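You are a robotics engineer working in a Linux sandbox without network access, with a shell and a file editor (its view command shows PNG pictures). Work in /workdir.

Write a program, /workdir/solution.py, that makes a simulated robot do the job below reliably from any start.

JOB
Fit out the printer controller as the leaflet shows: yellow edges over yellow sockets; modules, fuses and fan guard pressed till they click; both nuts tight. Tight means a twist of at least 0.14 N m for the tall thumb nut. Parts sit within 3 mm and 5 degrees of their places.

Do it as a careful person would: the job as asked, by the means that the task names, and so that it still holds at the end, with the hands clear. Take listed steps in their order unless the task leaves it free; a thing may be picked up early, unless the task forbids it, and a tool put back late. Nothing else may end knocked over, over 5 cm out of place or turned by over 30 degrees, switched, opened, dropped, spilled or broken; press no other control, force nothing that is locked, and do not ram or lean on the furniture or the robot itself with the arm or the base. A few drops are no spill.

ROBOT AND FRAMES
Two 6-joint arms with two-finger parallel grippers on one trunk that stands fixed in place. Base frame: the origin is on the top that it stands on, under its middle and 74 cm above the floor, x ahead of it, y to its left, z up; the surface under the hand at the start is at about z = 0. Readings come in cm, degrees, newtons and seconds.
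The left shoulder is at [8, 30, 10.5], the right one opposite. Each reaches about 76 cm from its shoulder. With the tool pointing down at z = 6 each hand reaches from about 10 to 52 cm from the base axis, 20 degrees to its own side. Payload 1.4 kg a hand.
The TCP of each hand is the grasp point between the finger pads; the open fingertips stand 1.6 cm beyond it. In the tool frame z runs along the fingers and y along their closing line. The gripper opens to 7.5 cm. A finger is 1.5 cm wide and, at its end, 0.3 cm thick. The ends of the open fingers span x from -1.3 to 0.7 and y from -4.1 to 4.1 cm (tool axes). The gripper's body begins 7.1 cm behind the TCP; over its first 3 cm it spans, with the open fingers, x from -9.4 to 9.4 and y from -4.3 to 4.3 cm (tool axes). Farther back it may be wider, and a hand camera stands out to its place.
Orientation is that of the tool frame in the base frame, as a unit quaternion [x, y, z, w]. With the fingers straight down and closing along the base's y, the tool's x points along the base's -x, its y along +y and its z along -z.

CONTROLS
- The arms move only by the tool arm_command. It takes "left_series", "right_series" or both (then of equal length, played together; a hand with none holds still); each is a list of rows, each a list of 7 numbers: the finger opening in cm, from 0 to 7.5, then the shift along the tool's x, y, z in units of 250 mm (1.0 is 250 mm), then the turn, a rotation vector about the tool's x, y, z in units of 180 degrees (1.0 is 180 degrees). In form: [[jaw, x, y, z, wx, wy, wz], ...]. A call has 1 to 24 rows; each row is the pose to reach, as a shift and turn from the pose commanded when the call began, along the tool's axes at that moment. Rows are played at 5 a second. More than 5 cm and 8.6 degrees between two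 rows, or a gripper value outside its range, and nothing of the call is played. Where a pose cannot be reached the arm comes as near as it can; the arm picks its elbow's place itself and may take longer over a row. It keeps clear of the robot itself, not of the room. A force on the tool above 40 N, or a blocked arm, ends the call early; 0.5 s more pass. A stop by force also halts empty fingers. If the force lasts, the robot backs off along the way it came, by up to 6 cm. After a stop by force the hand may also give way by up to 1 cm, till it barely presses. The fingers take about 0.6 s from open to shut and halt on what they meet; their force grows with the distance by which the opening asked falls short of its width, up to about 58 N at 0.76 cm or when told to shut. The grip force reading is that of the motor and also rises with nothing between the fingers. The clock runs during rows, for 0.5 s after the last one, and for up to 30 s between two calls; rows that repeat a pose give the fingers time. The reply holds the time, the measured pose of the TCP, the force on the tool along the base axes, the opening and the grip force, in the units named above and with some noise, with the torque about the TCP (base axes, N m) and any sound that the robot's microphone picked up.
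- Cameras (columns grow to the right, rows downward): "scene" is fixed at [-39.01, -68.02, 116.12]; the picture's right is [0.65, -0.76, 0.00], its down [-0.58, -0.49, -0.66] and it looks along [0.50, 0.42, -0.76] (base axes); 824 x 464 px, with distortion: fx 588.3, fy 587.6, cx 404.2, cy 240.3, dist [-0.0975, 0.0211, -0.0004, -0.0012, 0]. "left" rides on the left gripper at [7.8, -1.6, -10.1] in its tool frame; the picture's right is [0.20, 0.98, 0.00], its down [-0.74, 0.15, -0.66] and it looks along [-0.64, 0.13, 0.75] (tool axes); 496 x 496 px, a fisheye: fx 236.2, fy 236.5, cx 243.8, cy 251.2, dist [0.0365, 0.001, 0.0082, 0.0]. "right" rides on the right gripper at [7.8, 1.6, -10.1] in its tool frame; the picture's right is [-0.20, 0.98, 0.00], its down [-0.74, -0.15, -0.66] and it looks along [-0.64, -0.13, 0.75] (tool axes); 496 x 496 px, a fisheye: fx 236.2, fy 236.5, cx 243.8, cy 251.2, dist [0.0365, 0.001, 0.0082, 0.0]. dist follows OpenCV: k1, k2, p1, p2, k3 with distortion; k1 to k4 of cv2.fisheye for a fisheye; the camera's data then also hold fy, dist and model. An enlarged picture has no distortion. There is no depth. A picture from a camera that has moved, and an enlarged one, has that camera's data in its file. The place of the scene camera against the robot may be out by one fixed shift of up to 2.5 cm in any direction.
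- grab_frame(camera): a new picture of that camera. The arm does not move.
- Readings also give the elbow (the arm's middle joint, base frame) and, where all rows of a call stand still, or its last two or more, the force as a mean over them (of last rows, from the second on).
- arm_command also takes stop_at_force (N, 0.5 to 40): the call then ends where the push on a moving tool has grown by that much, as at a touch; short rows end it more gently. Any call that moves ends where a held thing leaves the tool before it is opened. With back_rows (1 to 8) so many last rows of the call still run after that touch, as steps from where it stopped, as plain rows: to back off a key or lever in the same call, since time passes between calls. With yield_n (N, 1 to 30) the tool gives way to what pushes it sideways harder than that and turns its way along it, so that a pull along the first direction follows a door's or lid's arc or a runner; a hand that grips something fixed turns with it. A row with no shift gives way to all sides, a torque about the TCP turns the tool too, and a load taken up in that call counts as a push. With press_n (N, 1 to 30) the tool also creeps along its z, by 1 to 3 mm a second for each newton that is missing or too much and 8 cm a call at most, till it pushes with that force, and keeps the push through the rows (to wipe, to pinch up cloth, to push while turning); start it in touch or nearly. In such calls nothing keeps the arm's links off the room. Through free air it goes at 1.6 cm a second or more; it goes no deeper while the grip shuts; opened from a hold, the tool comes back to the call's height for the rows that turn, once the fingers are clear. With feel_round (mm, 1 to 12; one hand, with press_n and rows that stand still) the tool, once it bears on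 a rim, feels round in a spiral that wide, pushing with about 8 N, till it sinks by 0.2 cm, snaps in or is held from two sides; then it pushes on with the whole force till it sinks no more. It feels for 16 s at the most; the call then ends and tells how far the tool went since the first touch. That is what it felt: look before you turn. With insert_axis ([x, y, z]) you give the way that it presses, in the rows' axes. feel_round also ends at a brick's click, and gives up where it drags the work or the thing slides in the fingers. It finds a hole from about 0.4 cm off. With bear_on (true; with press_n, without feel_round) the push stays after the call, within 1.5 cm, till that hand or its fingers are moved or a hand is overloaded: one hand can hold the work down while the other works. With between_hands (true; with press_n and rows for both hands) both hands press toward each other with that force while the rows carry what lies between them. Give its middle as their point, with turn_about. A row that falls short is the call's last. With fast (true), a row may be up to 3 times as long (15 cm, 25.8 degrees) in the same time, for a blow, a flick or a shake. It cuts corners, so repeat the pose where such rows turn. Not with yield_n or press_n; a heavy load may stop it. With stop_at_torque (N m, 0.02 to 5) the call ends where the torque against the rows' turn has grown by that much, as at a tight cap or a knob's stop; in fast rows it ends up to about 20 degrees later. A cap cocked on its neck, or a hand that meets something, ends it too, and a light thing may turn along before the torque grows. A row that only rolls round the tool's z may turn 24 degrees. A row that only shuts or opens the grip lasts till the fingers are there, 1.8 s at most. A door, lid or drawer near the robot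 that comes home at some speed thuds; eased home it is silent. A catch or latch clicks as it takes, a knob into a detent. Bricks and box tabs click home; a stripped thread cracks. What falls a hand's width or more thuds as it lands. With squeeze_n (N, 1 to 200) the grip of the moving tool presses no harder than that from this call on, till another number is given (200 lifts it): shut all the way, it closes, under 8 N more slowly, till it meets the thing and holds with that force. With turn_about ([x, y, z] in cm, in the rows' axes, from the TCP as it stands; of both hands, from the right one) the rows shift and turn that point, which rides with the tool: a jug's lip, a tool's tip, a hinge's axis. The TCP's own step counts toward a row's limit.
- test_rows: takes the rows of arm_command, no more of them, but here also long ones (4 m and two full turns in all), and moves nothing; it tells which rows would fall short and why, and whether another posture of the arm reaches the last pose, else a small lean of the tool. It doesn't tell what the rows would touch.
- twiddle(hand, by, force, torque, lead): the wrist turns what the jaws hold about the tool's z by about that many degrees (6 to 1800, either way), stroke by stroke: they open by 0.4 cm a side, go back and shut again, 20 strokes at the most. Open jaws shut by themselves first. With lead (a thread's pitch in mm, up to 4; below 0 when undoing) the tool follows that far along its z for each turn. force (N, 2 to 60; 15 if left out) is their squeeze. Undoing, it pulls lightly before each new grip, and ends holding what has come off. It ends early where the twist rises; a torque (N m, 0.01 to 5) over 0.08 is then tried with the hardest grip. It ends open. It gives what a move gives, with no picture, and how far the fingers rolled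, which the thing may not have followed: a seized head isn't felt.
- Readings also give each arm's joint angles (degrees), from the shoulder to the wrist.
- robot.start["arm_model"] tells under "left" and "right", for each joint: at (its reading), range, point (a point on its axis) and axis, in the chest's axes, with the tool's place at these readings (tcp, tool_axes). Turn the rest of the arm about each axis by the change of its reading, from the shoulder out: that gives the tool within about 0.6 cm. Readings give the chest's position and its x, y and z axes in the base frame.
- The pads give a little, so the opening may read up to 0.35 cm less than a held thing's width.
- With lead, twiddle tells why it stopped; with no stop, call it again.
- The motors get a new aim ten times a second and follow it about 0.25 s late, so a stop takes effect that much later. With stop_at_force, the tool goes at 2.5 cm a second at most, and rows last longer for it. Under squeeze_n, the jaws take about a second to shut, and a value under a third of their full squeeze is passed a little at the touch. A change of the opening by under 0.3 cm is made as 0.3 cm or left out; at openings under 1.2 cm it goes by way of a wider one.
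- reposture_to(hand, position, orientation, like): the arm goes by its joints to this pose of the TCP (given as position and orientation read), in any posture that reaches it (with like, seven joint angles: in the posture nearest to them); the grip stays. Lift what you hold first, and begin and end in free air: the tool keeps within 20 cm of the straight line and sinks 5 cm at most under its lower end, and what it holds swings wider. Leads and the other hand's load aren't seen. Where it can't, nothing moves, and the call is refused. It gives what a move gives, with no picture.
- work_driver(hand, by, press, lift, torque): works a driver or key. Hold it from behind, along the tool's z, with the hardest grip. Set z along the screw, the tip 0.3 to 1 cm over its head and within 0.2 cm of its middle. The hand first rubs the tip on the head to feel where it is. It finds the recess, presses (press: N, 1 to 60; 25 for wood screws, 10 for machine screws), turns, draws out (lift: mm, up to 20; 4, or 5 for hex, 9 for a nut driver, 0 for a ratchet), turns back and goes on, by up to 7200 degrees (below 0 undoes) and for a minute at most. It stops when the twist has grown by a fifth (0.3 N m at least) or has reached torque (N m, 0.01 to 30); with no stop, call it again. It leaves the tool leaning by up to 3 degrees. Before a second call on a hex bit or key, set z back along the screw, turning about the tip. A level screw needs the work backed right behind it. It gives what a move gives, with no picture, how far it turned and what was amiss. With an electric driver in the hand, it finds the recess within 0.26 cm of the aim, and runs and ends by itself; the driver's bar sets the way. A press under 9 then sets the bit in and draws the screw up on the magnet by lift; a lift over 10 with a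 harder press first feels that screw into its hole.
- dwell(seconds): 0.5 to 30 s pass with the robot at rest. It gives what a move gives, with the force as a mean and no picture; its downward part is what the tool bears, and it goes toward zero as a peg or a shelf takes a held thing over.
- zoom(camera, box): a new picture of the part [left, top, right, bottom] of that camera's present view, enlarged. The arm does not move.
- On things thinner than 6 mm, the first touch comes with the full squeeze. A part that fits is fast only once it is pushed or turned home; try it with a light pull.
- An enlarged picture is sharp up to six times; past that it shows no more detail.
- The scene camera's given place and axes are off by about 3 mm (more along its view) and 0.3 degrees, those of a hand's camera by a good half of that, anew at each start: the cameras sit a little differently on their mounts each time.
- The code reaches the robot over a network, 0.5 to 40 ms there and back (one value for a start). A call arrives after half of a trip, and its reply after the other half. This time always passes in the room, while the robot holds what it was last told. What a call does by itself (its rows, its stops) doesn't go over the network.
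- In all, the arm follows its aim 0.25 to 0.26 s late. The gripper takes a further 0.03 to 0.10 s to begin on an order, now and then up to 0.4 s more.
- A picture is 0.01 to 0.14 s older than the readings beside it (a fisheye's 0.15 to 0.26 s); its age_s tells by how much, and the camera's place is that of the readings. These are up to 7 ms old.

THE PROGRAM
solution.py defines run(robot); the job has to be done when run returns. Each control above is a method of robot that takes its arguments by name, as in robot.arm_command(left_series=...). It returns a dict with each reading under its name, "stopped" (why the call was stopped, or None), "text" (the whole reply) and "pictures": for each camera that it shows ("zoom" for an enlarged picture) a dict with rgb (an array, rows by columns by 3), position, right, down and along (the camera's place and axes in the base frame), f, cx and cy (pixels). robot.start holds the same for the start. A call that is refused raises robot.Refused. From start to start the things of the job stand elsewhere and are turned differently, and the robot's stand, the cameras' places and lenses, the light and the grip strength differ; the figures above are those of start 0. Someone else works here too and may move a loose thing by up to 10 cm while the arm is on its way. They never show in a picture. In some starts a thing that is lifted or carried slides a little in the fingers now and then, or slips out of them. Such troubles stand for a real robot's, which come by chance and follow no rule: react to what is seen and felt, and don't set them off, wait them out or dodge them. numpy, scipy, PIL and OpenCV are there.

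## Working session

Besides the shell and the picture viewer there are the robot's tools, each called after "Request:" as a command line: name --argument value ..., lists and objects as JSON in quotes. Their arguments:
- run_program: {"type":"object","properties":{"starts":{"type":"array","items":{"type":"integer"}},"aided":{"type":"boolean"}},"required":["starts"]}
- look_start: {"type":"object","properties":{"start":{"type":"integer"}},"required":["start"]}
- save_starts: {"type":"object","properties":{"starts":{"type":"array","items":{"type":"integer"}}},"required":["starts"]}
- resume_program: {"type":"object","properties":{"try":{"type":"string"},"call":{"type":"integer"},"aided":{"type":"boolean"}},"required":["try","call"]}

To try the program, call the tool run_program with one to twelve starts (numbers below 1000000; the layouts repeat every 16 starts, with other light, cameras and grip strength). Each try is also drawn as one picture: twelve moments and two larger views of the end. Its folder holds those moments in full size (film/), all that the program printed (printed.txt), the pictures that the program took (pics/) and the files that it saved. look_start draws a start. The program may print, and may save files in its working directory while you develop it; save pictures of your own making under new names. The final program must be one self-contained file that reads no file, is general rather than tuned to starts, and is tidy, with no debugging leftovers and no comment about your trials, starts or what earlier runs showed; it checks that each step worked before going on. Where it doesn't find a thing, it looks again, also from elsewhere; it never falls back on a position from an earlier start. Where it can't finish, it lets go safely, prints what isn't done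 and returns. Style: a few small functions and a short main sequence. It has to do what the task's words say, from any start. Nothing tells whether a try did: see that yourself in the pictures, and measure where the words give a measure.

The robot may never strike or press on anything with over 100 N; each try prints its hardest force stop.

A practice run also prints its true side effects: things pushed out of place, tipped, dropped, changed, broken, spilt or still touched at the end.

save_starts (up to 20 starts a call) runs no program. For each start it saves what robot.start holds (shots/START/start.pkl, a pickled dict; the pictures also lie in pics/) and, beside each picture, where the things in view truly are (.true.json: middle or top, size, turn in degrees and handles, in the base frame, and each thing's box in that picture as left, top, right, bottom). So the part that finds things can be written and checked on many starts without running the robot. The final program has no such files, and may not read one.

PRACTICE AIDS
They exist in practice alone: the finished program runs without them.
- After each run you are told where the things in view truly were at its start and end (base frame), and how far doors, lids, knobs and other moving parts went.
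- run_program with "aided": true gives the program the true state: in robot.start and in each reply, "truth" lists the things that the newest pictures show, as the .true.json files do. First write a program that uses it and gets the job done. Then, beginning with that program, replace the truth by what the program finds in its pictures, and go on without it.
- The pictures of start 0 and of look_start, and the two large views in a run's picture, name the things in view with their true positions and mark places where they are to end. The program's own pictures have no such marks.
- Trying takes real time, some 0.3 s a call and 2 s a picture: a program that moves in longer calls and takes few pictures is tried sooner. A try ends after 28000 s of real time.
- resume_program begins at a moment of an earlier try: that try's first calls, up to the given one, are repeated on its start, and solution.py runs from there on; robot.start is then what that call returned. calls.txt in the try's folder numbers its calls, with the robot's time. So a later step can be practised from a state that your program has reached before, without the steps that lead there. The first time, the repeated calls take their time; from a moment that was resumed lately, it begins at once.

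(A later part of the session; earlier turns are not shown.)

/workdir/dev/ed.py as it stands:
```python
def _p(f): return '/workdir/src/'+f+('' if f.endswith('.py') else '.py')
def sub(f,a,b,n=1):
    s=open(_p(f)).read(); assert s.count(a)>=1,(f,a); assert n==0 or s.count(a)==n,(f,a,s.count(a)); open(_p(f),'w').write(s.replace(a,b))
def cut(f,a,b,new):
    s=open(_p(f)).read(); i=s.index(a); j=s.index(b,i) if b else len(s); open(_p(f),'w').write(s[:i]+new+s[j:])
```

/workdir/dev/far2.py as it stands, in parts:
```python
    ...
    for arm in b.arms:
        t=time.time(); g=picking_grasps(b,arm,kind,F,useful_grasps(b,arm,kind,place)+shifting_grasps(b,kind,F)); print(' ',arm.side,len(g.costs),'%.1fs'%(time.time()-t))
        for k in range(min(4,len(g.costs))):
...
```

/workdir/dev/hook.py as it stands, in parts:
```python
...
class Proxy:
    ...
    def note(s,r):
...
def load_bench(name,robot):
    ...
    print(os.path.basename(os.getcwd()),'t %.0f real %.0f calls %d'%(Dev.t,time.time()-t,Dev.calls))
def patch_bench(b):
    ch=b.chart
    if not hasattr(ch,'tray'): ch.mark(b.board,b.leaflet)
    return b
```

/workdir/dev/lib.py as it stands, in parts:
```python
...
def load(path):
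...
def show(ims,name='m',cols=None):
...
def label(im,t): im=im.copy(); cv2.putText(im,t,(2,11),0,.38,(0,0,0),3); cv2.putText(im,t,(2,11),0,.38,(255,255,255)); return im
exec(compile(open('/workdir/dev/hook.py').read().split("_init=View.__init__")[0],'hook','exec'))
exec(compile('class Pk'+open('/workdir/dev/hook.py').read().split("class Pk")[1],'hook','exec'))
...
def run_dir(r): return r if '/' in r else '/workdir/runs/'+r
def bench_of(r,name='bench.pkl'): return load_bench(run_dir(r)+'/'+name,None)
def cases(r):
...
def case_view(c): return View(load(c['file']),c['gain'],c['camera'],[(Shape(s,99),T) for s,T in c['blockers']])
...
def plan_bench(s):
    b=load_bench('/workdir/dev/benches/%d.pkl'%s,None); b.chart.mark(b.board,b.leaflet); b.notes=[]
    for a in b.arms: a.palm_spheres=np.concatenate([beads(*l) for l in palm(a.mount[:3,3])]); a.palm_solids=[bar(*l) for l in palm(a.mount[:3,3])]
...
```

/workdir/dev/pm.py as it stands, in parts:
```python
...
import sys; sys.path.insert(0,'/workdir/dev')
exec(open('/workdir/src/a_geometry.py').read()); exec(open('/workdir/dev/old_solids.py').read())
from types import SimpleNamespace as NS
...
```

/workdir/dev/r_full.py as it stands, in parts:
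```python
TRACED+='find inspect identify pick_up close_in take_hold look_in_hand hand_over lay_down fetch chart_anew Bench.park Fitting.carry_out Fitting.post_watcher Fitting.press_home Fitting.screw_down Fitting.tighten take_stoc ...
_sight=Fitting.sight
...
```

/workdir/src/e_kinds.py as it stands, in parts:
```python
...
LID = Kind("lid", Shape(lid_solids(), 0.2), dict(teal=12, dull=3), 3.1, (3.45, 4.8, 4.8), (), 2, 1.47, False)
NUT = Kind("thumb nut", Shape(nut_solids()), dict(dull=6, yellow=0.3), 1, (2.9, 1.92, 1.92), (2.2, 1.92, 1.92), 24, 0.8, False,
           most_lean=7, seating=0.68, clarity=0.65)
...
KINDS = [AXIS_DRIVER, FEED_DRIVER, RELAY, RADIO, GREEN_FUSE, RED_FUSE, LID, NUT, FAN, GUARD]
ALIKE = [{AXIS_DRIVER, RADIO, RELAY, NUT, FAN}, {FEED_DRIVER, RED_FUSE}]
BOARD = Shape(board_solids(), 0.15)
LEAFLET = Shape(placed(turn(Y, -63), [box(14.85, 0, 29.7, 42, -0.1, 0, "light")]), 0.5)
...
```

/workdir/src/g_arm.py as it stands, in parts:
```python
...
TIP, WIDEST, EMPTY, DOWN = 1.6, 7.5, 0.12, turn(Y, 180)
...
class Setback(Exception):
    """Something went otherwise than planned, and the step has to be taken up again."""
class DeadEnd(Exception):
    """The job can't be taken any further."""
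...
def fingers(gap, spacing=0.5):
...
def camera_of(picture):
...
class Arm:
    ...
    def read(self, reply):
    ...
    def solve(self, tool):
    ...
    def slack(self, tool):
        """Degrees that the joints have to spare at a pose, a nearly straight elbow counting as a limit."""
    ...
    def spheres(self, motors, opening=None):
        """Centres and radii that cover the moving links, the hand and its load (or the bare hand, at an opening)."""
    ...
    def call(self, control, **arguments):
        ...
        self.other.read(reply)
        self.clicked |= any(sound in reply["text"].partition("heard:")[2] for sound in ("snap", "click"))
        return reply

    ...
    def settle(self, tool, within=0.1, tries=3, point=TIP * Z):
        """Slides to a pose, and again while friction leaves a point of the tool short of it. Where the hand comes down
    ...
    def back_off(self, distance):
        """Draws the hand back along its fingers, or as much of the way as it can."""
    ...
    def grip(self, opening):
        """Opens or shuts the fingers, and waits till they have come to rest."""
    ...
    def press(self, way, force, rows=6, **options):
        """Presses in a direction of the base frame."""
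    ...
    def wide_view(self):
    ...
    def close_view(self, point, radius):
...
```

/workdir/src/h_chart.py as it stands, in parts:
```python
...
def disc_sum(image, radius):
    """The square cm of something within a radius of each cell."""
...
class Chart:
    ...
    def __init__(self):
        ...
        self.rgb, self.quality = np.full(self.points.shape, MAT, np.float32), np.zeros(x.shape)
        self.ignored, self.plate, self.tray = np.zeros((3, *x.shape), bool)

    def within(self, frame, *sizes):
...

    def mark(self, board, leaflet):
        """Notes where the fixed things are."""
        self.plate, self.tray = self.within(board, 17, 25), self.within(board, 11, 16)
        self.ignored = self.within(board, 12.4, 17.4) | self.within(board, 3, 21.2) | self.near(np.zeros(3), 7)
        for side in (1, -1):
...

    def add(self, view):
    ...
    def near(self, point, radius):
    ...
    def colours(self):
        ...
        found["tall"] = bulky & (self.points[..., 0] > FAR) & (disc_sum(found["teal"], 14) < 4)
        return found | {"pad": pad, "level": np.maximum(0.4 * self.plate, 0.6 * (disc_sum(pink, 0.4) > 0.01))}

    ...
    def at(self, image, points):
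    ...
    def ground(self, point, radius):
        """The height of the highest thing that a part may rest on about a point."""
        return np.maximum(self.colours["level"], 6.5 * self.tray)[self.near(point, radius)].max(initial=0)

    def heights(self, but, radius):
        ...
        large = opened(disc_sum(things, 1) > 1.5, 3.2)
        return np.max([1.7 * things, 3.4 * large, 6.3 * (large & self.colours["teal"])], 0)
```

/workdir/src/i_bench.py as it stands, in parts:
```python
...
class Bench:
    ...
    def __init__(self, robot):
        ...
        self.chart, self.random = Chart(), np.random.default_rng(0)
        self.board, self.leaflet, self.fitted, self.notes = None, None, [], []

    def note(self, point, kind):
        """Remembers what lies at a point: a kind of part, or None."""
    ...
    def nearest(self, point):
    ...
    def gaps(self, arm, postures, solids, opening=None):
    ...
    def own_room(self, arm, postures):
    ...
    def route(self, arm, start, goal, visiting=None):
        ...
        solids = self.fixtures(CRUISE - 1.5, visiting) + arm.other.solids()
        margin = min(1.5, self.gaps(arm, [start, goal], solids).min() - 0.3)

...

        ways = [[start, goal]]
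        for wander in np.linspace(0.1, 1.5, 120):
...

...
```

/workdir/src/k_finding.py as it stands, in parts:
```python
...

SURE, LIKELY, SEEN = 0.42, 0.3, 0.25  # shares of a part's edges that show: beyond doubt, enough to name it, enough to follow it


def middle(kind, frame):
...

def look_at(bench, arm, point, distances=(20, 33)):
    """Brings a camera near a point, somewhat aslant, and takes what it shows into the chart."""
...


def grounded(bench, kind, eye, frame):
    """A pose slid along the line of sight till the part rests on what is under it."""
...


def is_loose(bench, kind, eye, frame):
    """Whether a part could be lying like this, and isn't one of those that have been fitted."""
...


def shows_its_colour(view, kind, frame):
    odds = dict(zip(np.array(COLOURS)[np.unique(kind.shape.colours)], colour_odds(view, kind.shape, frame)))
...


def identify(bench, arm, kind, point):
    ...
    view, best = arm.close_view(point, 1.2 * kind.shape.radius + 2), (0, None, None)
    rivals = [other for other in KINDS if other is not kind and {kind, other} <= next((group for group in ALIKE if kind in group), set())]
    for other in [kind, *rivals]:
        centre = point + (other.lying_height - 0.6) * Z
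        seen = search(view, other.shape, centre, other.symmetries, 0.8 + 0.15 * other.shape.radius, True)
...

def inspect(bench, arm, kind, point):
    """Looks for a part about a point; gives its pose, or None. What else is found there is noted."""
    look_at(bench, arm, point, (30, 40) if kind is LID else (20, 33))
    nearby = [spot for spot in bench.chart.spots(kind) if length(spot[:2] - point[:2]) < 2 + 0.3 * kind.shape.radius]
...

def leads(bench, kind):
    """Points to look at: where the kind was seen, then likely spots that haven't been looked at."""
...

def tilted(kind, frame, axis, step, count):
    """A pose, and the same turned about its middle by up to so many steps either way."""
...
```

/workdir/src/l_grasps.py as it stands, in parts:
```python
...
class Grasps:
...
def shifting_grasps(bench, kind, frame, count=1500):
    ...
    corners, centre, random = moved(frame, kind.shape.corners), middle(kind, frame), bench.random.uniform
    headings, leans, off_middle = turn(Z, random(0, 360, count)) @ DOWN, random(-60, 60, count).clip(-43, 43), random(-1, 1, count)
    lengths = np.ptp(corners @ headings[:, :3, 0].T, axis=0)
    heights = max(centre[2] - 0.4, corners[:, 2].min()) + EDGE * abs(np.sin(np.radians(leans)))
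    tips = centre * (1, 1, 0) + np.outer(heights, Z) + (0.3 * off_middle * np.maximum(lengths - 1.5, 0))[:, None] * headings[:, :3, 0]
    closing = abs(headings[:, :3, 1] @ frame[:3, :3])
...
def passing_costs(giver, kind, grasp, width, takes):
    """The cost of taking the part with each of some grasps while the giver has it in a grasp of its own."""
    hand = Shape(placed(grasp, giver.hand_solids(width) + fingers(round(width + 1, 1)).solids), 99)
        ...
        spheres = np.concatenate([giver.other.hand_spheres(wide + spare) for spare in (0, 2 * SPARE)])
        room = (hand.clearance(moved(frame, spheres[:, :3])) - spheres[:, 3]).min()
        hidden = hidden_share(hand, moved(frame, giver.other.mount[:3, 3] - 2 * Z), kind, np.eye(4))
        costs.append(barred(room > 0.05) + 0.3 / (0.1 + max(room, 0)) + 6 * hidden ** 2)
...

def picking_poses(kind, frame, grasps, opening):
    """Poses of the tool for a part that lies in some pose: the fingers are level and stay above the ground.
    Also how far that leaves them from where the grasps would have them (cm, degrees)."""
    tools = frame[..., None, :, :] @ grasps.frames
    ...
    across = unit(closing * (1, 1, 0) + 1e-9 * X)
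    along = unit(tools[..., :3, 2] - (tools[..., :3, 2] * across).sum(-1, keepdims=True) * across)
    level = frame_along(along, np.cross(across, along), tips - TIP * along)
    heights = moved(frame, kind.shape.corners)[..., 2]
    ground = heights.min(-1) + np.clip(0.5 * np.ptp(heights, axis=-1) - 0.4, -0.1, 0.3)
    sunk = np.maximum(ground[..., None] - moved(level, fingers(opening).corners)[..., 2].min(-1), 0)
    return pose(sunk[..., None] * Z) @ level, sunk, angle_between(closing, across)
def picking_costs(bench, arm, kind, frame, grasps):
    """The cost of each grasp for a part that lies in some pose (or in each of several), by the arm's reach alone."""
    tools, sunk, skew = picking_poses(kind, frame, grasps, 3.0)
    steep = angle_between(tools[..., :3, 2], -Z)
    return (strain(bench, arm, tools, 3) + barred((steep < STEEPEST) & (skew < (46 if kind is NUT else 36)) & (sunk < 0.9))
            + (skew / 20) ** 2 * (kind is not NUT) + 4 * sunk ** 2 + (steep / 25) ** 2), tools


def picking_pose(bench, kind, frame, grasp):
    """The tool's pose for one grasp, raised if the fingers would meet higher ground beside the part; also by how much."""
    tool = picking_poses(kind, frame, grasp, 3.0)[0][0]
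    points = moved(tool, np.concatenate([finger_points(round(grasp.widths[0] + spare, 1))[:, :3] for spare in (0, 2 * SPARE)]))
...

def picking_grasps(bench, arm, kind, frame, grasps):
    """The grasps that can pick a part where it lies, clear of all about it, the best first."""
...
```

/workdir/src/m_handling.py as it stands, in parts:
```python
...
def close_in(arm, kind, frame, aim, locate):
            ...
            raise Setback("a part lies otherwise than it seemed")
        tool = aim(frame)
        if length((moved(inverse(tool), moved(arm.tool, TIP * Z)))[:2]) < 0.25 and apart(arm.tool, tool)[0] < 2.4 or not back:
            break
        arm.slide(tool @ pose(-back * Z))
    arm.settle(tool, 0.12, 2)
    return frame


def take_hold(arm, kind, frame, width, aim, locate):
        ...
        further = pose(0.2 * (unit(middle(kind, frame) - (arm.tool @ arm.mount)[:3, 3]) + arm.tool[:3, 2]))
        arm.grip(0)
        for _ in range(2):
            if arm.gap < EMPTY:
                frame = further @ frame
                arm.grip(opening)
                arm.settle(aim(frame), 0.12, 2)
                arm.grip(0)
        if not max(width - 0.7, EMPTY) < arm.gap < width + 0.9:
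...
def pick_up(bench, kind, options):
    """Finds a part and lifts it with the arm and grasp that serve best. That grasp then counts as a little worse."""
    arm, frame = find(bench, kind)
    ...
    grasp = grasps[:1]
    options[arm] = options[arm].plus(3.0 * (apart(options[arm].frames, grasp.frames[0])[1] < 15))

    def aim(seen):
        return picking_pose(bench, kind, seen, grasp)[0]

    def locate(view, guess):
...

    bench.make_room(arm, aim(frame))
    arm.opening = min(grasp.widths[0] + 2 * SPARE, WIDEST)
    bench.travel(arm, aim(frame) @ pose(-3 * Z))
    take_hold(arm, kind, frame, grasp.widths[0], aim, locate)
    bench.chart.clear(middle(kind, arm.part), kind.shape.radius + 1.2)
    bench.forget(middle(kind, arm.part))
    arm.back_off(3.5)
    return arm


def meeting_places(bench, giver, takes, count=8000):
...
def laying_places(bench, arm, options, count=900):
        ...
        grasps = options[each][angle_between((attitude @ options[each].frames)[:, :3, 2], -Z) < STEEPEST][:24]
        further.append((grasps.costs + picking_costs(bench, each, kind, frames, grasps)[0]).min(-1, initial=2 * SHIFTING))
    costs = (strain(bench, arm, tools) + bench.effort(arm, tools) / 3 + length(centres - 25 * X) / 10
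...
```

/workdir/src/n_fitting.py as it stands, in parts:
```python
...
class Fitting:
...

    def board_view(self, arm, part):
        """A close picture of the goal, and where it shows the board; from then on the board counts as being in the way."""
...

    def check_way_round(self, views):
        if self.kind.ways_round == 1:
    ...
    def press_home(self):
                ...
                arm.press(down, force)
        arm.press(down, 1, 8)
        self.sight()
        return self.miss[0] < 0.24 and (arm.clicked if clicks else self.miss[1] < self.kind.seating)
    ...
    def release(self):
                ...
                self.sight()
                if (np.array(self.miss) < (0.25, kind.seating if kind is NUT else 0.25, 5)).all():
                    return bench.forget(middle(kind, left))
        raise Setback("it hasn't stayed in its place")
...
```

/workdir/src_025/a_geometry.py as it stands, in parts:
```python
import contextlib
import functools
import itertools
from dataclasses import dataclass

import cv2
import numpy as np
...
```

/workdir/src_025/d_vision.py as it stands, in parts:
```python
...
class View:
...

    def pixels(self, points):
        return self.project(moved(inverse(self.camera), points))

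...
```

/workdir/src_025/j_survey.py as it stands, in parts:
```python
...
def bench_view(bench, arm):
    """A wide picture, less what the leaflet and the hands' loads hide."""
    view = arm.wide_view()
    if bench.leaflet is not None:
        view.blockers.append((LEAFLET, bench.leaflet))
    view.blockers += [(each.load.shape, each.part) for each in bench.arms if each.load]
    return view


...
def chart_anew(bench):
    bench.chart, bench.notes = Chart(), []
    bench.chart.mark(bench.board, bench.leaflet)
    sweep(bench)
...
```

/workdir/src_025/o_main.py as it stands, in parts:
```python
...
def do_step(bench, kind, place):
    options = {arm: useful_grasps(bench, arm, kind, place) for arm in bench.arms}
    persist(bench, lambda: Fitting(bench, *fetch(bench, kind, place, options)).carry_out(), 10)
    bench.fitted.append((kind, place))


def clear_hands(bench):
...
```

View /workdir/pics/m.png

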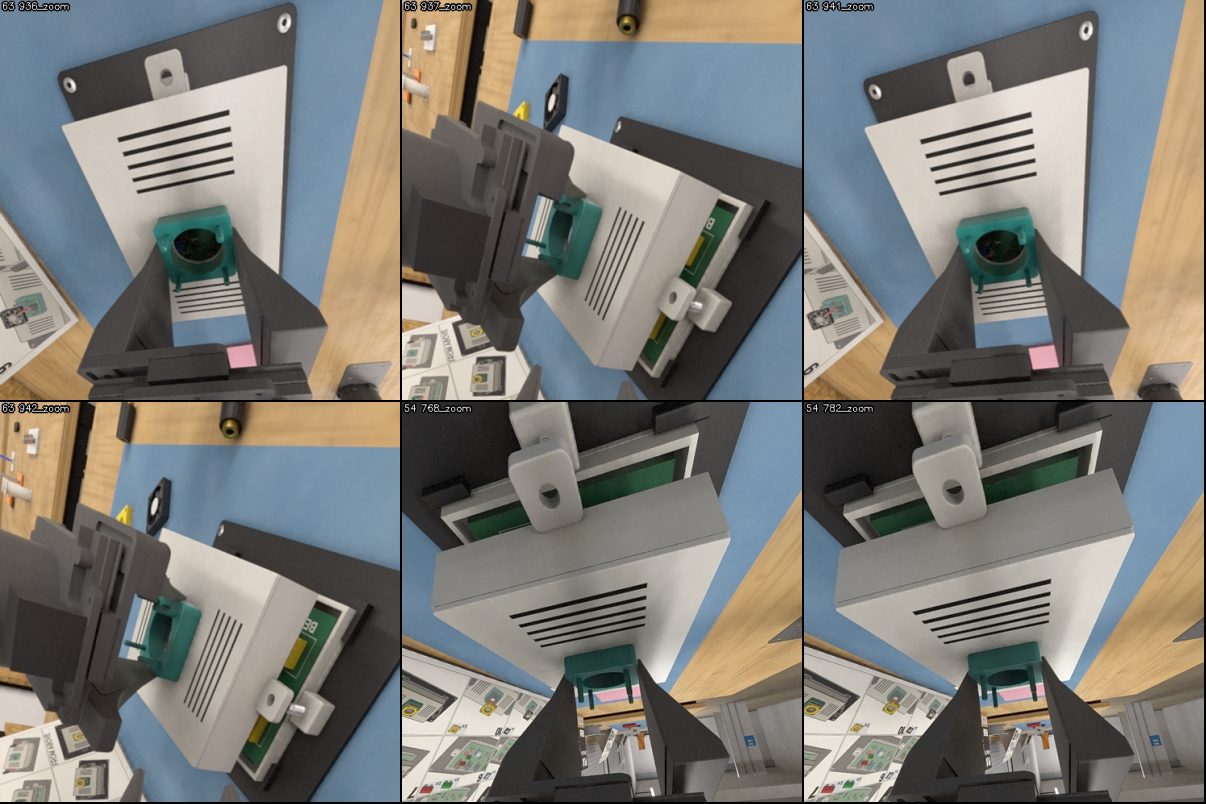

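```bash
cd /workdir; rm -rf src_025; cp -r src src_026; cd dev; python - <<'EOF'
from ed import *
sub('a_geometry','import contextlib\nimport functools\nimport itertools\n','import contextlib\nimport copy\nimport functools\nimport itertools\nimport re\n')
# --- view
sub('d_vision','''    def pixels(self, points):
''','''    def behind(self, shape, frame):
        """The same view with one more blocker."""
        view = copy.copy(self)
        view.blockers = [*self.blockers, (shape, frame)]
        return view

    def pixels(self, points):
''')
# --- sounds
sub('g_arm','''        self.clicked |= any(sound in reply["text"].partition("heard:")[2] for sound in ("snap", "click"))
''','''        for sound in re.findall("snap|click|pop", reply["text"].partition("heard:")[2]):
            self.clicked = sound != "pop"
''')
# --- chart relief
sub('h_chart','''        self.ignored, self.plate, self.tray = np.zeros((3, *x.shape), bool)
''','''        (self.ignored, self.plate), self.relief = np.zeros((2, *x.shape), bool), np.zeros(x.shape)
''')
sub('h_chart','''    def mark(self, board, leaflet):
        """Notes where the fixed things are."""
        self.plate, self.tray = self.within(board, 17, 25), self.within(board, 11, 16)
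''','''    def mark(self, shape, board, leaflet):
        """Notes where the fixed things are, and how high the board's shape stands in and next to each cell."""
        self.plate, relief, eye = self.within(board, 17, 25), np.zeros(self.relief.shape), 2000 * Z
        relief[self.plate] = eye[2] * (1 - shape.cast(eye, moved(inverse(board), self.points[self.plate] * (1, 1, 0)) - eye)[0])
        self.relief = cv2.dilate(np.maximum(relief, 0), np.ones((3, 3)))
''')
sub('h_chart','np.maximum(0.4 * self.plate, 0.6 * (disc_sum(pink, 0.4) > 0.01))','np.maximum(self.relief, 0.6 * (disc_sum(pink, 0.4) > 0.01))')
sub('h_chart','np.maximum(self.colours["level"], 6.5 * self.tray)[self.near(point, radius)]','self.colours["level"][self.near(point, radius)]')
sub('h_chart','np.max([1.7 * things,','np.max([self.relief, 1.7 * things,')
sub('j_survey','bench.chart.mark(bench.board, bench.leaflet)','bench.chart.mark(board_shape(bench), bench.board, bench.leaflet)')
sub('o_main','''    bench.fitted.append((kind, place))
''','''    bench.fitted.append((kind, place))
    bench.chart.mark(board_shape(bench), bench.board, bench.leaflet)
''')
# --- bench
sub('i_bench','''        self.board, self.leaflet, self.fitted, self.notes = None, None, [], []
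''','''        self.board, self.leaflet, self.fitted, self.notes = None, None, [], []
        self.looks, self.misses = [], []  # points with the ray that they were looked at by; poses of picks that failed
''')
cut('i_bench','        margin = min(1.5, self.gaps','        ways = [[start, goal]]','''
        def margins(postures):
            return np.min([self.gaps(arm, postures, solids), arm.chain.slack(postures), self.own_room(arm, postures)], 1)

        def clear(corners):
            return (margins(np.concatenate([np.linspace(a, b, int(abs(a - b).max() / 4) + 2) for a, b in itertools.pairwise(corners)])) > least).all()

        least = np.minimum((1.5, 0, 0), margins(np.array([start, goal])) - 0.3)
''')
sub('j_survey','''    view = arm.wide_view()
    if bench.leaflet is not None:
        view.blockers.append((LEAFLET, bench.leaflet))
    view.blockers += [(each.load.shape, each.part) for each in bench.arms if each.load]
    return view
''','''    view = arm.wide_view()
    view.blockers += [(each.load.shape, each.part) for each in bench.arms if each.load]
    return view if bench.leaflet is None else view.behind(LEAFLET, bench.leaflet)
''')
# --- finding
cut('k_finding','def look_at(','def grounded(','''def look_at(bench, arm, point, nearest):
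    """Brings a camera near a point, somewhat aslant and from a new side, and takes what it shows into the chart."""
    if abs(point[1] - arm.other.tool[1, 3]) < 45:
        bench.park(arm.other)
    tools = bench.viewpoints(arm, point, (nearest, 48), count=8000)
    rays = (tools @ arm.mount)[:, :3, 3] - point
    stale = sum(np.maximum(30 - angle_between(rays, ray), 0) / 7 for spot, ray in bench.looks if length(spot - point) < 3)
    bench.go_to_best(arm, tools, bench.effort(arm, tools) + (length(rays) / 17) ** 3 + abs(angle_between(rays, Z) - 25) / 8 + stale)
    bench.looks.append((point, moved(arm.tool, arm.mount[:3, 3]) - point))
    bench.chart.add(bench_view(bench, arm))


''')
cut('k_finding','def is_loose(','def shows_its_colour','''def lookalikes(kind):
    return [other for other in KINDS if other is kind or any({kind, other} <= group for group in ALIKE)]


def is_loose(bench, kind, eye, frame):
    """Whether a part could be lying like this, and isn't one of those that have been fitted."""
    centre = middle(kind, frame)
    offsets = [middle(other, bench.board @ pose(place)) - centre for other, place in bench.fitted if other in lookalikes(kind)]
    return (apart(frame, grounded(bench, kind, eye, frame))[0] < 0.07 * length(centre - eye)
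            and all(length(offset) > 1.8 or length(np.cross(offset, unit(centre - eye))) > 0.8 for offset in offsets))


''')
sub('k_finding','''    rivals = [other for other in KINDS if other is not kind and {kind, other} <= next((group for group in ALIKE if kind in group), set())]
    for other in [kind, *rivals]:
''','''    for other in lookalikes(kind):
''')
sub('k_finding','look_at(bench, arm, point, (30, 40) if kind is LID else (20, 33))','look_at(bench, arm, point, 30 if kind is LID else 20)')
cut('k_finding','def leads(','def tilted(','''def unexplained(view, shape, frame):
    """Points just over the board's shape where a picture shows other colours than it should, the largest patch first."""
    eye, points = moved(inverse(frame), view.eye), grid(round(26 / STRAY_CELL), STRAY_CELL) + 2 * Z
    depths, colours = (values.reshape(*points.shape[:2], 1) for values in shape.cast(eye, (points - eye).reshape(-1, 3)))
    hits = eye + np.minimum(depths, 9) * (points - eye)
    expected = cv2.dilate((colours == np.arange(len(COLOURS))).astype(np.uint8), np.ones((5, 5)))
    odd = (expected * likeness(view.sample(view.pixels(moved(frame, points)), 1), RANGES)).max(-1) < 0.2
    odd &= (abs(hits[..., :2]) < (6.7, 10.3)).all(-1) & view.shows(moved(frame, points), 6)
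    odd = cv2.morphologyEx(odd.astype(np.uint8), cv2.MORPH_OPEN, np.ones((4, 4)))
    count, labels = cv2.connectedComponents(cv2.dilate(odd, np.ones((7, 7))))
    patches = sorted((hits[labels * odd == label] for label in range(1, count)), key=len, reverse=True)
    return [moved(frame, patch.mean(0) + 0.65 * unit(eye - patch.mean(0))) for patch in patches if len(patch) * STRAY_CELL ** 2 > 0.3]


def strays(bench):
    """Looks for what may have fallen onto the board."""
    shape, centre = board_shape(bench), moved(bench.board, 2 * Z)
    arm = bench.nearest(centre)
    try:
        look_at(bench, arm, centre, 24)
    except NoWay:
        return []
    view = arm.close_view(centre, 14)
    return unexplained(view, shape, track(view, shape, [bench.board], 1.0, leeway=(0.5, 1)).frame)


def leads(bench, kind):
    """Points to look at, each chosen when the last has failed: where a kind was seen, then the board if it is gone from
    there, then likely spots that haven't been looked at; then the like on a new chart."""
    def noted():
        return [point for point, found in bench.notes[::-1] if found is kind]

    for count in range(3):
        if count:
            chart_anew(bench)
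        if count or noted():
            yield from noted()[:1]
            for _ in range(2):
                yield from strays(bench)[:2]
        for _ in range(9):
            spots = [spot for spot in bench.chart.spots(kind) if all(length(spot[:2] - point[:2]) > 2.2 for point, _ in bench.notes)]
            yield from (noted() + spots)[:1]


def find(bench, kind):
    """A loose part's pose, and the arm that saw it."""
    for point in leads(bench, kind):
        arm = bench.nearest(point)
        bench.note(point, None)
        with contextlib.suppress(NoWay):
            frame = inspect(bench, arm, kind, point)
            if frame is not None:
                return arm, frame
    raise DeadEnd("a part isn't to be found")


''')
sub('k_finding','enough to follow it\n','enough to follow it\nSTRAY_CELL = 0.1\n')
# --- grasps
sub('l_grasps','''    headings, leans, off_middle = turn(Z, random(0, 360, count)) @ DOWN, random(-60, 60, count).clip(-43, 43), random(-1, 1, count)
    lengths = np.ptp(corners @ headings[:, :3, 0].T, axis=0)
''','''    headings, leans, off_middle = turn(Z, random(0, 360, count)) @ DOWN, random(-60, 60, count).clip(-43, 43), random(-1, 1, count)
    along = 0.7 * np.sin(np.radians(leans)) + 0.4 * off_middle * np.maximum(np.ptp(corners @ headings[:, :3, 0].T, axis=0) - 0.8, 0)
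''')
sub('l_grasps','(0.3 * off_middle * np.maximum(lengths - 1.5, 0))[:, None] * headings[:, :3, 0]','along[:, None] * headings[:, :3, 0]')
sub('l_grasps','''    """The cost of taking the part with each of some grasps while the giver has it in a grasp of its own."""''',
 '''    """The cost of taking the part with each of some grasps while the giver has it in a grasp of its own. The hands also
    have to pass each other as one comes and the other goes."""''')
sub('l_grasps','''        room = (hand.clearance(moved(frame, spheres[:, :3])) - spheres[:, 3]).min()
''','''        shifts = np.outer((0, -2.5, -5, 0, 0), frame[:3, 2]) + np.outer((0, 0, 0, 2.5, 5), grasp[:3, 2])
        rooms = (hand.clearance(moved(pose(shifts) @ frame, spheres[:, :3])) - spheres[:, 3]).min(1)
        room = (rooms - (0, 0.15, 0.5, 0, 0)).min()
''')
sub('l_grasps','''def picking_poses(kind, frame, grasps, opening):
    """Poses of the tool for a part that lies in some pose: the fingers are level and stay above the ground.
    Also how far that leaves them from where the grasps would have them (cm, degrees)."""''','''def picking_poses(kind, frame, grasps, most_lean=180):
    """Poses of the tool for a part that lies in some pose: the fingers are level and stay above the ground.
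    Also how far that leaves them from where the grasps would have them (cm, degrees)."""''')
sub('l_grasps','''    along = unit(tools[..., :3, 2] - (tools[..., :3, 2] * across).sum(-1, keepdims=True) * across)
''','''    ahead = np.cross(across, Z)
    lean = np.arctan2((tools[..., :3, 2] * ahead).sum(-1), -tools[..., 2, 2]).clip(*np.radians((-most_lean, most_lean)))[..., None]
    along = np.sin(lean) * ahead - np.cos(lean) * Z
''')
sub('l_grasps','fingers(opening).corners','fingers(3.0).corners')
sub('l_grasps','picking_poses(kind, frame, grasps, 3.0)','picking_poses(kind, frame, grasps)',2)
sub('l_grasps','''    return (strain(bench, arm, tools, 3) + barred((steep < STEEPEST) & (skew < (46 if kind is NUT else 36)) & (sunk < 0.9))
            + (skew / 20) ** 2 * (kind is not NUT) + 4 * sunk ** 2 + (steep / 25) ** 2), tools
''','''    failures = sum((distances < 2.5) & (angles < 25) for distances, angles in (apart(tools, miss) for miss in bench.misses))
    return (strain(bench, arm, tools, 3) + barred((steep < STEEPEST) & (skew < (46 if kind is NUT else 36)) & (sunk < 0.9))
            + (skew / 20) ** 2 * (kind is not NUT) + 4 * sunk ** 2 + (steep / 25) ** 2 + 7 * failures)
''')
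sub('l_grasps','''by the arm's reach alone."""''','''by the arm's reach and by
    what has failed there."""''')
sub('l_grasps','def picking_pose(bench, kind, frame, grasp):','def picking_pose(bench, kind, frame, grasp, most_lean=180):')
sub('l_grasps','picking_poses(kind, frame, grasp, 3.0)[0][0]','picking_poses(kind, frame, grasp, most_lean)[0][0]')
cut('l_grasps','def picking_grasps(',None,'''def crowding_cost(bench, arm, kind, frame, grasp, heights):
    """The cost of a grasp by what stands in the way of the hand and of its camera, and by how little it gets of the part."""
    tool, rise = picking_pose(bench, kind, frame, grasp)
    centres, radii = arm.spheres(arm.solve(pose(-rise * Z) @ tool), min(grasp.widths[0] + 2 * SPARE, WIDEST))
    centres, radii = centres[7:], radii[7:]
    lows = centres[:, 2] + rise - radii
    sight = np.linspace(middle(kind, frame) - 0.6 * Z, moved(tool, arm.mount[:3, 3] - 2 * Z), 30)[3:]
    clash, hidden = (np.maximum(bench.chart.at(heights, points) - levels, 0).max() for points, levels in ((centres, lows), (sight, sight[:, 2])))
    points = moved(inverse(tool) @ frame, kind.shape.points)
    bite = np.minimum(TIP - points[:, 2], EDGE - abs(points[:, 0])).max()
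    return barred(lows[radii > 0].min() > 0.8) + 4 * clash + 12 * hidden + 5 * rise + 150 * max(0.33 - bite, 0)


def picking_grasps(bench, arm, kind, frame, grasps):
    """The best of the grasps that can pick a part where it lies, the very best first."""
    grasps = grasps.plus(picking_costs(bench, arm, kind, frame, grasps))
    if not len(grasps.costs):
        return grasps
    grasps = grasps.plus(reaching_costs(bench, arm, picking_poses(kind, frame, grasps)[0], min(grasps.widths.max() + 2 * SPARE, WIDEST)))[:500]
    heights, costs = bench.chart.heights(middle(kind, frame), kind.shape.radius + 0.8), np.full(len(grasps.costs), np.inf)
    for k, cost in enumerate(grasps.costs):
        if cost < (grasps.costs + costs).min():
            costs[k] = crowding_cost(bench, arm, kind, frame, grasps[[k]], heights)
    return grasps.plus(costs)
''')
# --- handling
sub('m_handling','''        arm.grip(0)
        for _ in range(2):
            if arm.gap < EMPTY:
                frame = further @ frame
                arm.grip(opening)
                arm.settle(aim(frame), 0.12, 2)
''','''        tool = aim(frame)
        arm.grip(0)
        for _ in range(2):
            if arm.gap < EMPTY:
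                frame, tool = further @ frame, further @ tool
                arm.grip(opening)
                arm.settle(tool, 0.12, 2)
''')
sub('m_handling','''    def aim(seen):
        return picking_pose(bench, kind, seen, grasp)[0]
''','''    lean = angle_between(picking_poses(kind, frame, grasp)[0][0, :3, 2], -Z)

    def aim(seen):
        return picking_pose(bench, kind, seen, grasp, max(lean, 30))[0]
''')
sub('m_handling','''[1] < 15))

    lean''','''[1] < 15))
    lean''')
sub('m_handling','''    bench.make_room(arm, aim(frame))
    arm.opening = min(grasp.widths[0] + 2 * SPARE, WIDEST)
    bench.travel(arm, aim(frame) @ pose(-3 * Z))
    take_hold(arm, kind, frame, grasp.widths[0], aim, locate)
''','''    bench.misses.append(aim(frame))
    bench.make_room(arm, aim(frame))
    arm.opening = min(grasp.widths[0] + 2 * SPARE, WIDEST)
    bench.travel(arm, aim(frame) @ pose(-3 * Z))
    take_hold(arm, kind, frame, grasp.widths[0], aim, locate)
''')
sub('m_handling','''    arm.back_off(3.5)
    return arm
''','''    arm.back_off(3.5)
    bench.misses.pop()
    return arm
''')
sub('m_handling','picking_costs(bench, each, kind, frames, grasps)[0])','picking_costs(bench, each, kind, frames, grasps))')
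sub('m_handling','''That grasp then counts as a little worse."""''','''That grasp then counts as a little worse, and
    as missed till the part is off the ground."""''')
# --- fitting
cut('n_fitting','    def board_view(','    def check_way_round','''    def goal_view(self, arm, part):
        """A close picture of the goal, and where it shows the board."""
        kind, shape, radius = self.kind, board_shape(self.bench), self.kind.shape.radius + 1.8
        view = arm.close_view((middle(kind, part) + self.goal[:3, 3] + kind.entry * Z) / 2, radius)
        beside = view.behind(kind.shape, part)
        seen = track(beside, shape, [self.bench.board], 0.7, self.place[:3, 3] + 0.6 * Z, radius, (0.5, 0.4))
        return view, weightiest([seen, fit(beside, shape, seen.frame, 0.6, (0.5, 0.4))])

    def goal_views(self, part):
        """Close pictures from both hands, made to agree on the board's pose; and that pose. The lid hides most of the
        board from the hand that holds it, so there the board is first placed by how the watcher sees it lie to the lid."""
        shape, (view, board) = board_shape(self.bench), self.goal_view(self.arm, part)
        side, board_too = self.goal_view(self.arm.other, part) if self.watching else (None, Sighting(None))
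        if self.kind is LID and board_too.share > SEEN:
            own, other = (track(each, LID.shape, [part], 0.8, leeway=(0.3, 5)).frame for each in (view, side))
            board = fit(view.behind(LID.shape, own), shape, own @ inverse(other) @ board_too.frame, 0.15, (0.1, 0.2))
        elif board.share < SEEN:
            raise Setback("a part's place can't be made out")
        views = [view]
        if board_too.share > SEEN:
            side.camera = board.frame @ inverse(board_too.frame) @ side.camera
            views.append(side)
        return [view.behind(shape, board.frame @ pose(-0.03 * Z)) for view in views], board.frame

    def sight(self):
        """Finds the part and its goal in close pictures, and gives those."""
        arm, kind = self.arm, self.kind
        part = arm.part if arm.load else self.part
        views, board = self.goal_views(part)
        seen = fit(views[0], kind.shape, part, 0.12, (0.2, 3), views[1:])
        if seen.share < SURE or views[1:]:
            seen = weightiest([seen, *triangulated(kind, tilted(kind, part, arm.tool[:3, 1], 12, 2), views)])
        if seen.share < SEEN * kind.clarity:
            raise Setback("a part is out of sight")
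        part = like(kind, seen.frame, part)
        self.goal, self.part, arm.held = board @ self.place, part, inverse(arm.tool) @ part
        return views

''')
sub('n_fitting','''        arm.press(down, 1, 8)
''','''        arm.press(down, 7 if arm.clicked else 1, 8)
''')
sub('n_fitting','''                if (np.array(self.miss) < (0.25, kind.seating if kind is NUT else 0.25, 5)).all():
''','''                limits = (0.3, 0.3, 9) if kind.clicks else (0.25, kind.seating if kind is NUT else 0.25, 5)
                if (np.array(self.miss) < limits).all() and (arm.clicked or not kind.clicks):
''')
sub('o_main','.carry_out(), 10)','.carry_out(), 20)')
EOF
cat > /tmp/p.py <<'EOF'
s=open('/workdir/dev/hook.py').read()
s=s[:s.index('def patch_bench')]+'''def patch_bench(b):
    if not hasattr(b,'looks'):
        b.looks,b.misses=[],[]; b.chart.relief=np.zeros(b.chart.quality.shape); b.chart.mark(board_shape(b),b.board,b.leaflet)
    return b
'''
open('/workdir/dev/hook.py','w').write(s)
s=open('/workdir/dev/lib.py').read()
s=s.replace("return load_bench(run_dir(r)+'/'+name,None)","return patch_bench(load_bench(glob.glob(run_dir(r)+'/'+name)[0],None))")
s=s.replace("b.chart.mark(b.board,b.leaflet); b.notes=[]","patch_bench(b); b.notes=[]")
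open('/workdir/dev/lib.py','w').write(s)
s=open('/workdir/dev/r_full.py').read()
s=s.replace("find inspect identify","find strays inspect identify")
open('/workdir/dev/r_full.py','w').write(s)
EOF
python /tmp/p.py; cat build.py; cat sm | head -30; cat far2.py
```

```text
"""build.py [final | EXTRA.py ...]: src/*.py -> solution.py, with the tracing hook unless final."""
import glob,sys
parts=[open(f).read().strip('\n') for f in sorted(glob.glob('/workdir/src/*.py'))]
args=sys.argv[1:]
if args!=['final']: parts+=[open('/workdir/dev/'+f).read() for f in ['hook.py']+args]
text='\n\n\n'.join(parts)+'\n'
compile(text,'solution.py','exec'); open('/workdir/solution.py','w').write(text); print(text.count('\n'),'lines')
#!/usr/bin/env python
"""sm RUN... : one line per run of steps and setbacks"""
import sys,re,glob
for run in [r.split('/')[-1] for a in sys.argv[1:] for r in sorted(glob.glob('/workdir/runs/'+a+'*'))]:
    out=[];last=None;stack=[]
    for l in open('/workdir/runs/%s/log.txt'%run):
        m=re.match(r'\s*(\d+)\s+[\d.]+ ( *)(.*)',l)
        if not m: continue
        c,t=m[1],m[3].strip()
        if t.startswith('STEP'): out.append('| S%s@%s'%(t.split()[1],c))
        elif t.startswith('SETBACK') and (c,t)!=last: last=(c,t); out.append('%s:%s;'%(c,re.sub(r"\b(a|the|part|is|has|of|be|to|it|its)\b ?",'',t[8:])[:26].strip()))
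        elif re.match('lay_down|chart_anew|REFUSED|Traceback',t): out.append('%s:%s'%(c,t[:5]))
        elif 'heard:' in t and not re.search('heard: (snap|click)$',t): out.append('%s:%s'%(c,t.split('heard:')[1][:12]))
    print(run,' '.join(out)[:int(__import__('os').environ.get('W',1100))])
from far import *
ims=[]
for run,bn,call,step in CASES:
    b=bench_of(run,bn); b.chart.forget_colours(); [setattr(a,'limbs',a.measure_limbs()) for a in b.arms]; kind,place=STEPS[step]; F=logged(run,call); c=middle(kind,F)
    print(run,kind.name,c,'lane',b.chart.lane(c[1]))
    for arm in b.arms:
        t=time.time(); g=picking_grasps(b,arm,kind,F,useful_grasps(b,arm,kind,place)+shifting_grasps(b,kind,F)); print(' ',arm.side,len(g.costs),'%.1fs'%(time.time()-t))
        for k in range(min(4,len(g.costs))):
            T,rise=picking_pose(b,kind,F,g[[k]]); q=arm.solve(T)
            print('    cost %.1f w %.2f steep %.0f tip z %.2f slack %.0f gap %.1f own %.1f'%(g.costs[k],g.widths[k],angle_between(T[:3,2],-Z),moved(T,TIP*Z)[2],arm.slack(T),b.gaps(arm,q,b.fixtures(-9,c),4),b.own_room(arm,q)),q.round(),'closing',(T[:3,1]@F[:3,:3]).round(2))
```

```bash
cd /workdir/dev; export OMP_NUM_THREADS=1 OPENBLAS_NUM_THREADS=1; cat > s1.py <<'EOF'
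from lib import *
def zoomed(v,centre,radius):
    cam=frame_along(centre-v.eye,v.camera[:3,0],v.eye); f=248*length(centre-v.eye)/radius
    pts=moved(cam,grid(496,1/f)+Z); rgb=cv2.remap(v.rgb,v.pixels(pts).astype(np.float32),None,cv2.INTER_CUBIC)
    return View(dict(rgb=rgb*255,f=f,cx=247.5,cy=247.5),1.,cam,v.blockers)
def wide(run,call,bn):
    b=bench_of(run,bn); f=glob.glob(run_dir(run)+'/my/%03d_*.png'%call)[0]; arm=b.arms['right' in f]; p=load(f)
    arm.motors=arm.chain.solve(camera_of(p)@inverse(arm.stated_mount)); arm.gap=1.7; v=arm.view(p); v.blockers=v.blockers[:1]
    return b,zoomed(v,moved(b.board,2*Z),14)
def mark(v,pts,t):
    im=(255*np.clip(v.rgb,0,1)**.7).astype(np.uint8).copy()
    for p in pts: cv2.circle(im,tuple(v.pixels(p).astype(int).tolist()),14,(255,0,255),2)
    return label(cv2.resize(im,(330,330),interpolation=cv2.INTER_AREA),t)
if __name__=='__main__':
    ims=[]
    for run,call,bn in [('026_start49',84,'bench0*'),('026_start49',417,'bench2*'),('026_start49',426,'bench2*'),('026_start48',497,'bench5*'),('026_start34',195,'bench2*'),('026_start34',210,'bench2*')]:
        b,v=wide(run,call,bn); sh=board_shape(b); t=time.time(); s=track(v,sh,[b.board],1.0,leeway=(.5,1)); pts=unexplained(v,sh,s.frame)
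        print(run,call,'%.2f %.1fs'%(s.share,time.time()-t),pts); ims.append(mark(v,pts,str(call)))
    n=0
    for r in sorted(glob.glob('/workdir/runs/026_*')):
        for c in cases(r):
            if c['fn']=='fit' and c['shape']=='board' and c['call']<50 and c['share']>.45 and c['args'][1]==.3:
                if (r,c['call'])==n: continue
                n=(r,c['call']); v=case_view(c); pts=unexplained(v,BOARD,c['frame'])
                if pts: print(r[-7:],c['call'],[moved(inverse(c['frame']),p) for p in pts]); ims.append(mark(v,pts,r[-2:]+' %d'%c['call']))
    show(ims[:12],cols=4)
EOF
python s1.py
```

```text
/workdir/src/d_vision.py:140: RuntimeWarning: invalid value encountered in power
  across = length(np.gradient(rgb ** 0.75, axis=1)) * max(1, 1 / step)
/workdir/src/d_vision.py:141: RuntimeWarning: invalid value encountered in power
  crossing = across > length(one ** 0.75 - other ** 0.75)
numpy/linalg/_linalg.py:2431: RuntimeWarning: invalid value encountered in det
  r = _umath_linalg.det(a, signature=signature)
Traceback (most recent call last):
  File "/workdir/dev/s1.py", line 17, in <module>
    b,v=wide(run,call,bn); sh=board_shape(b); t=time.time(); s=track(v,sh,[b.board],1.0,leeway=(.5,1)); pts=unexplained(v,sh,s.frame)
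                                                               ~~~~~^^^^^^^^^^^^^^^^^^^^^^^^^^^^^^^^^^
  File "/workdir/src/d_vision.py", line 229, in track
    return weightiest(fit(view, shape, start, cell, leeway) for start in starts)
  File "/workdir/src/d_vision.py", line 172, in weightiest
    return max(sightings, key=lambda sighting: sighting.weight)
  File "/workdir/src/d_vision.py", line 229, in <genexpr>
    return weightiest(fit(view, shape, start, cell, leeway) for start in starts)
                      ~~~^^^^^^^^^^^^^^^^^^^^^^^^^^^^^^^^^^
  File "/workdir/src/d_vision.py", line 187, in fit
    home, change = to_twist(inverse(frame @ pivot) @ start @ pivot), np.zeros(6)
                   ~~~~~~~~^^^^^^^^^^^^^^^^^^^^^^^^^^^^^^^^^^^^^^^^
  File "/workdir/src/a_geometry.py", line 60, in to_twist
    return np.concatenate([frame[..., :3, 3], Rotation.from_matrix(frame[..., :3, :3]).as_rotvec()], -1)
                                              ~~~~~~~~~~~~~~~~~~~~^^^^^^^^^^^^^^^^^^^^
  File "scipy/spatial/transform/_rotation.pyx", line 1159, in scipy.spatial.transform._rotation.Rotation.from_matrix
numpy.linalg.LinAlgError: SVD did not converge
```

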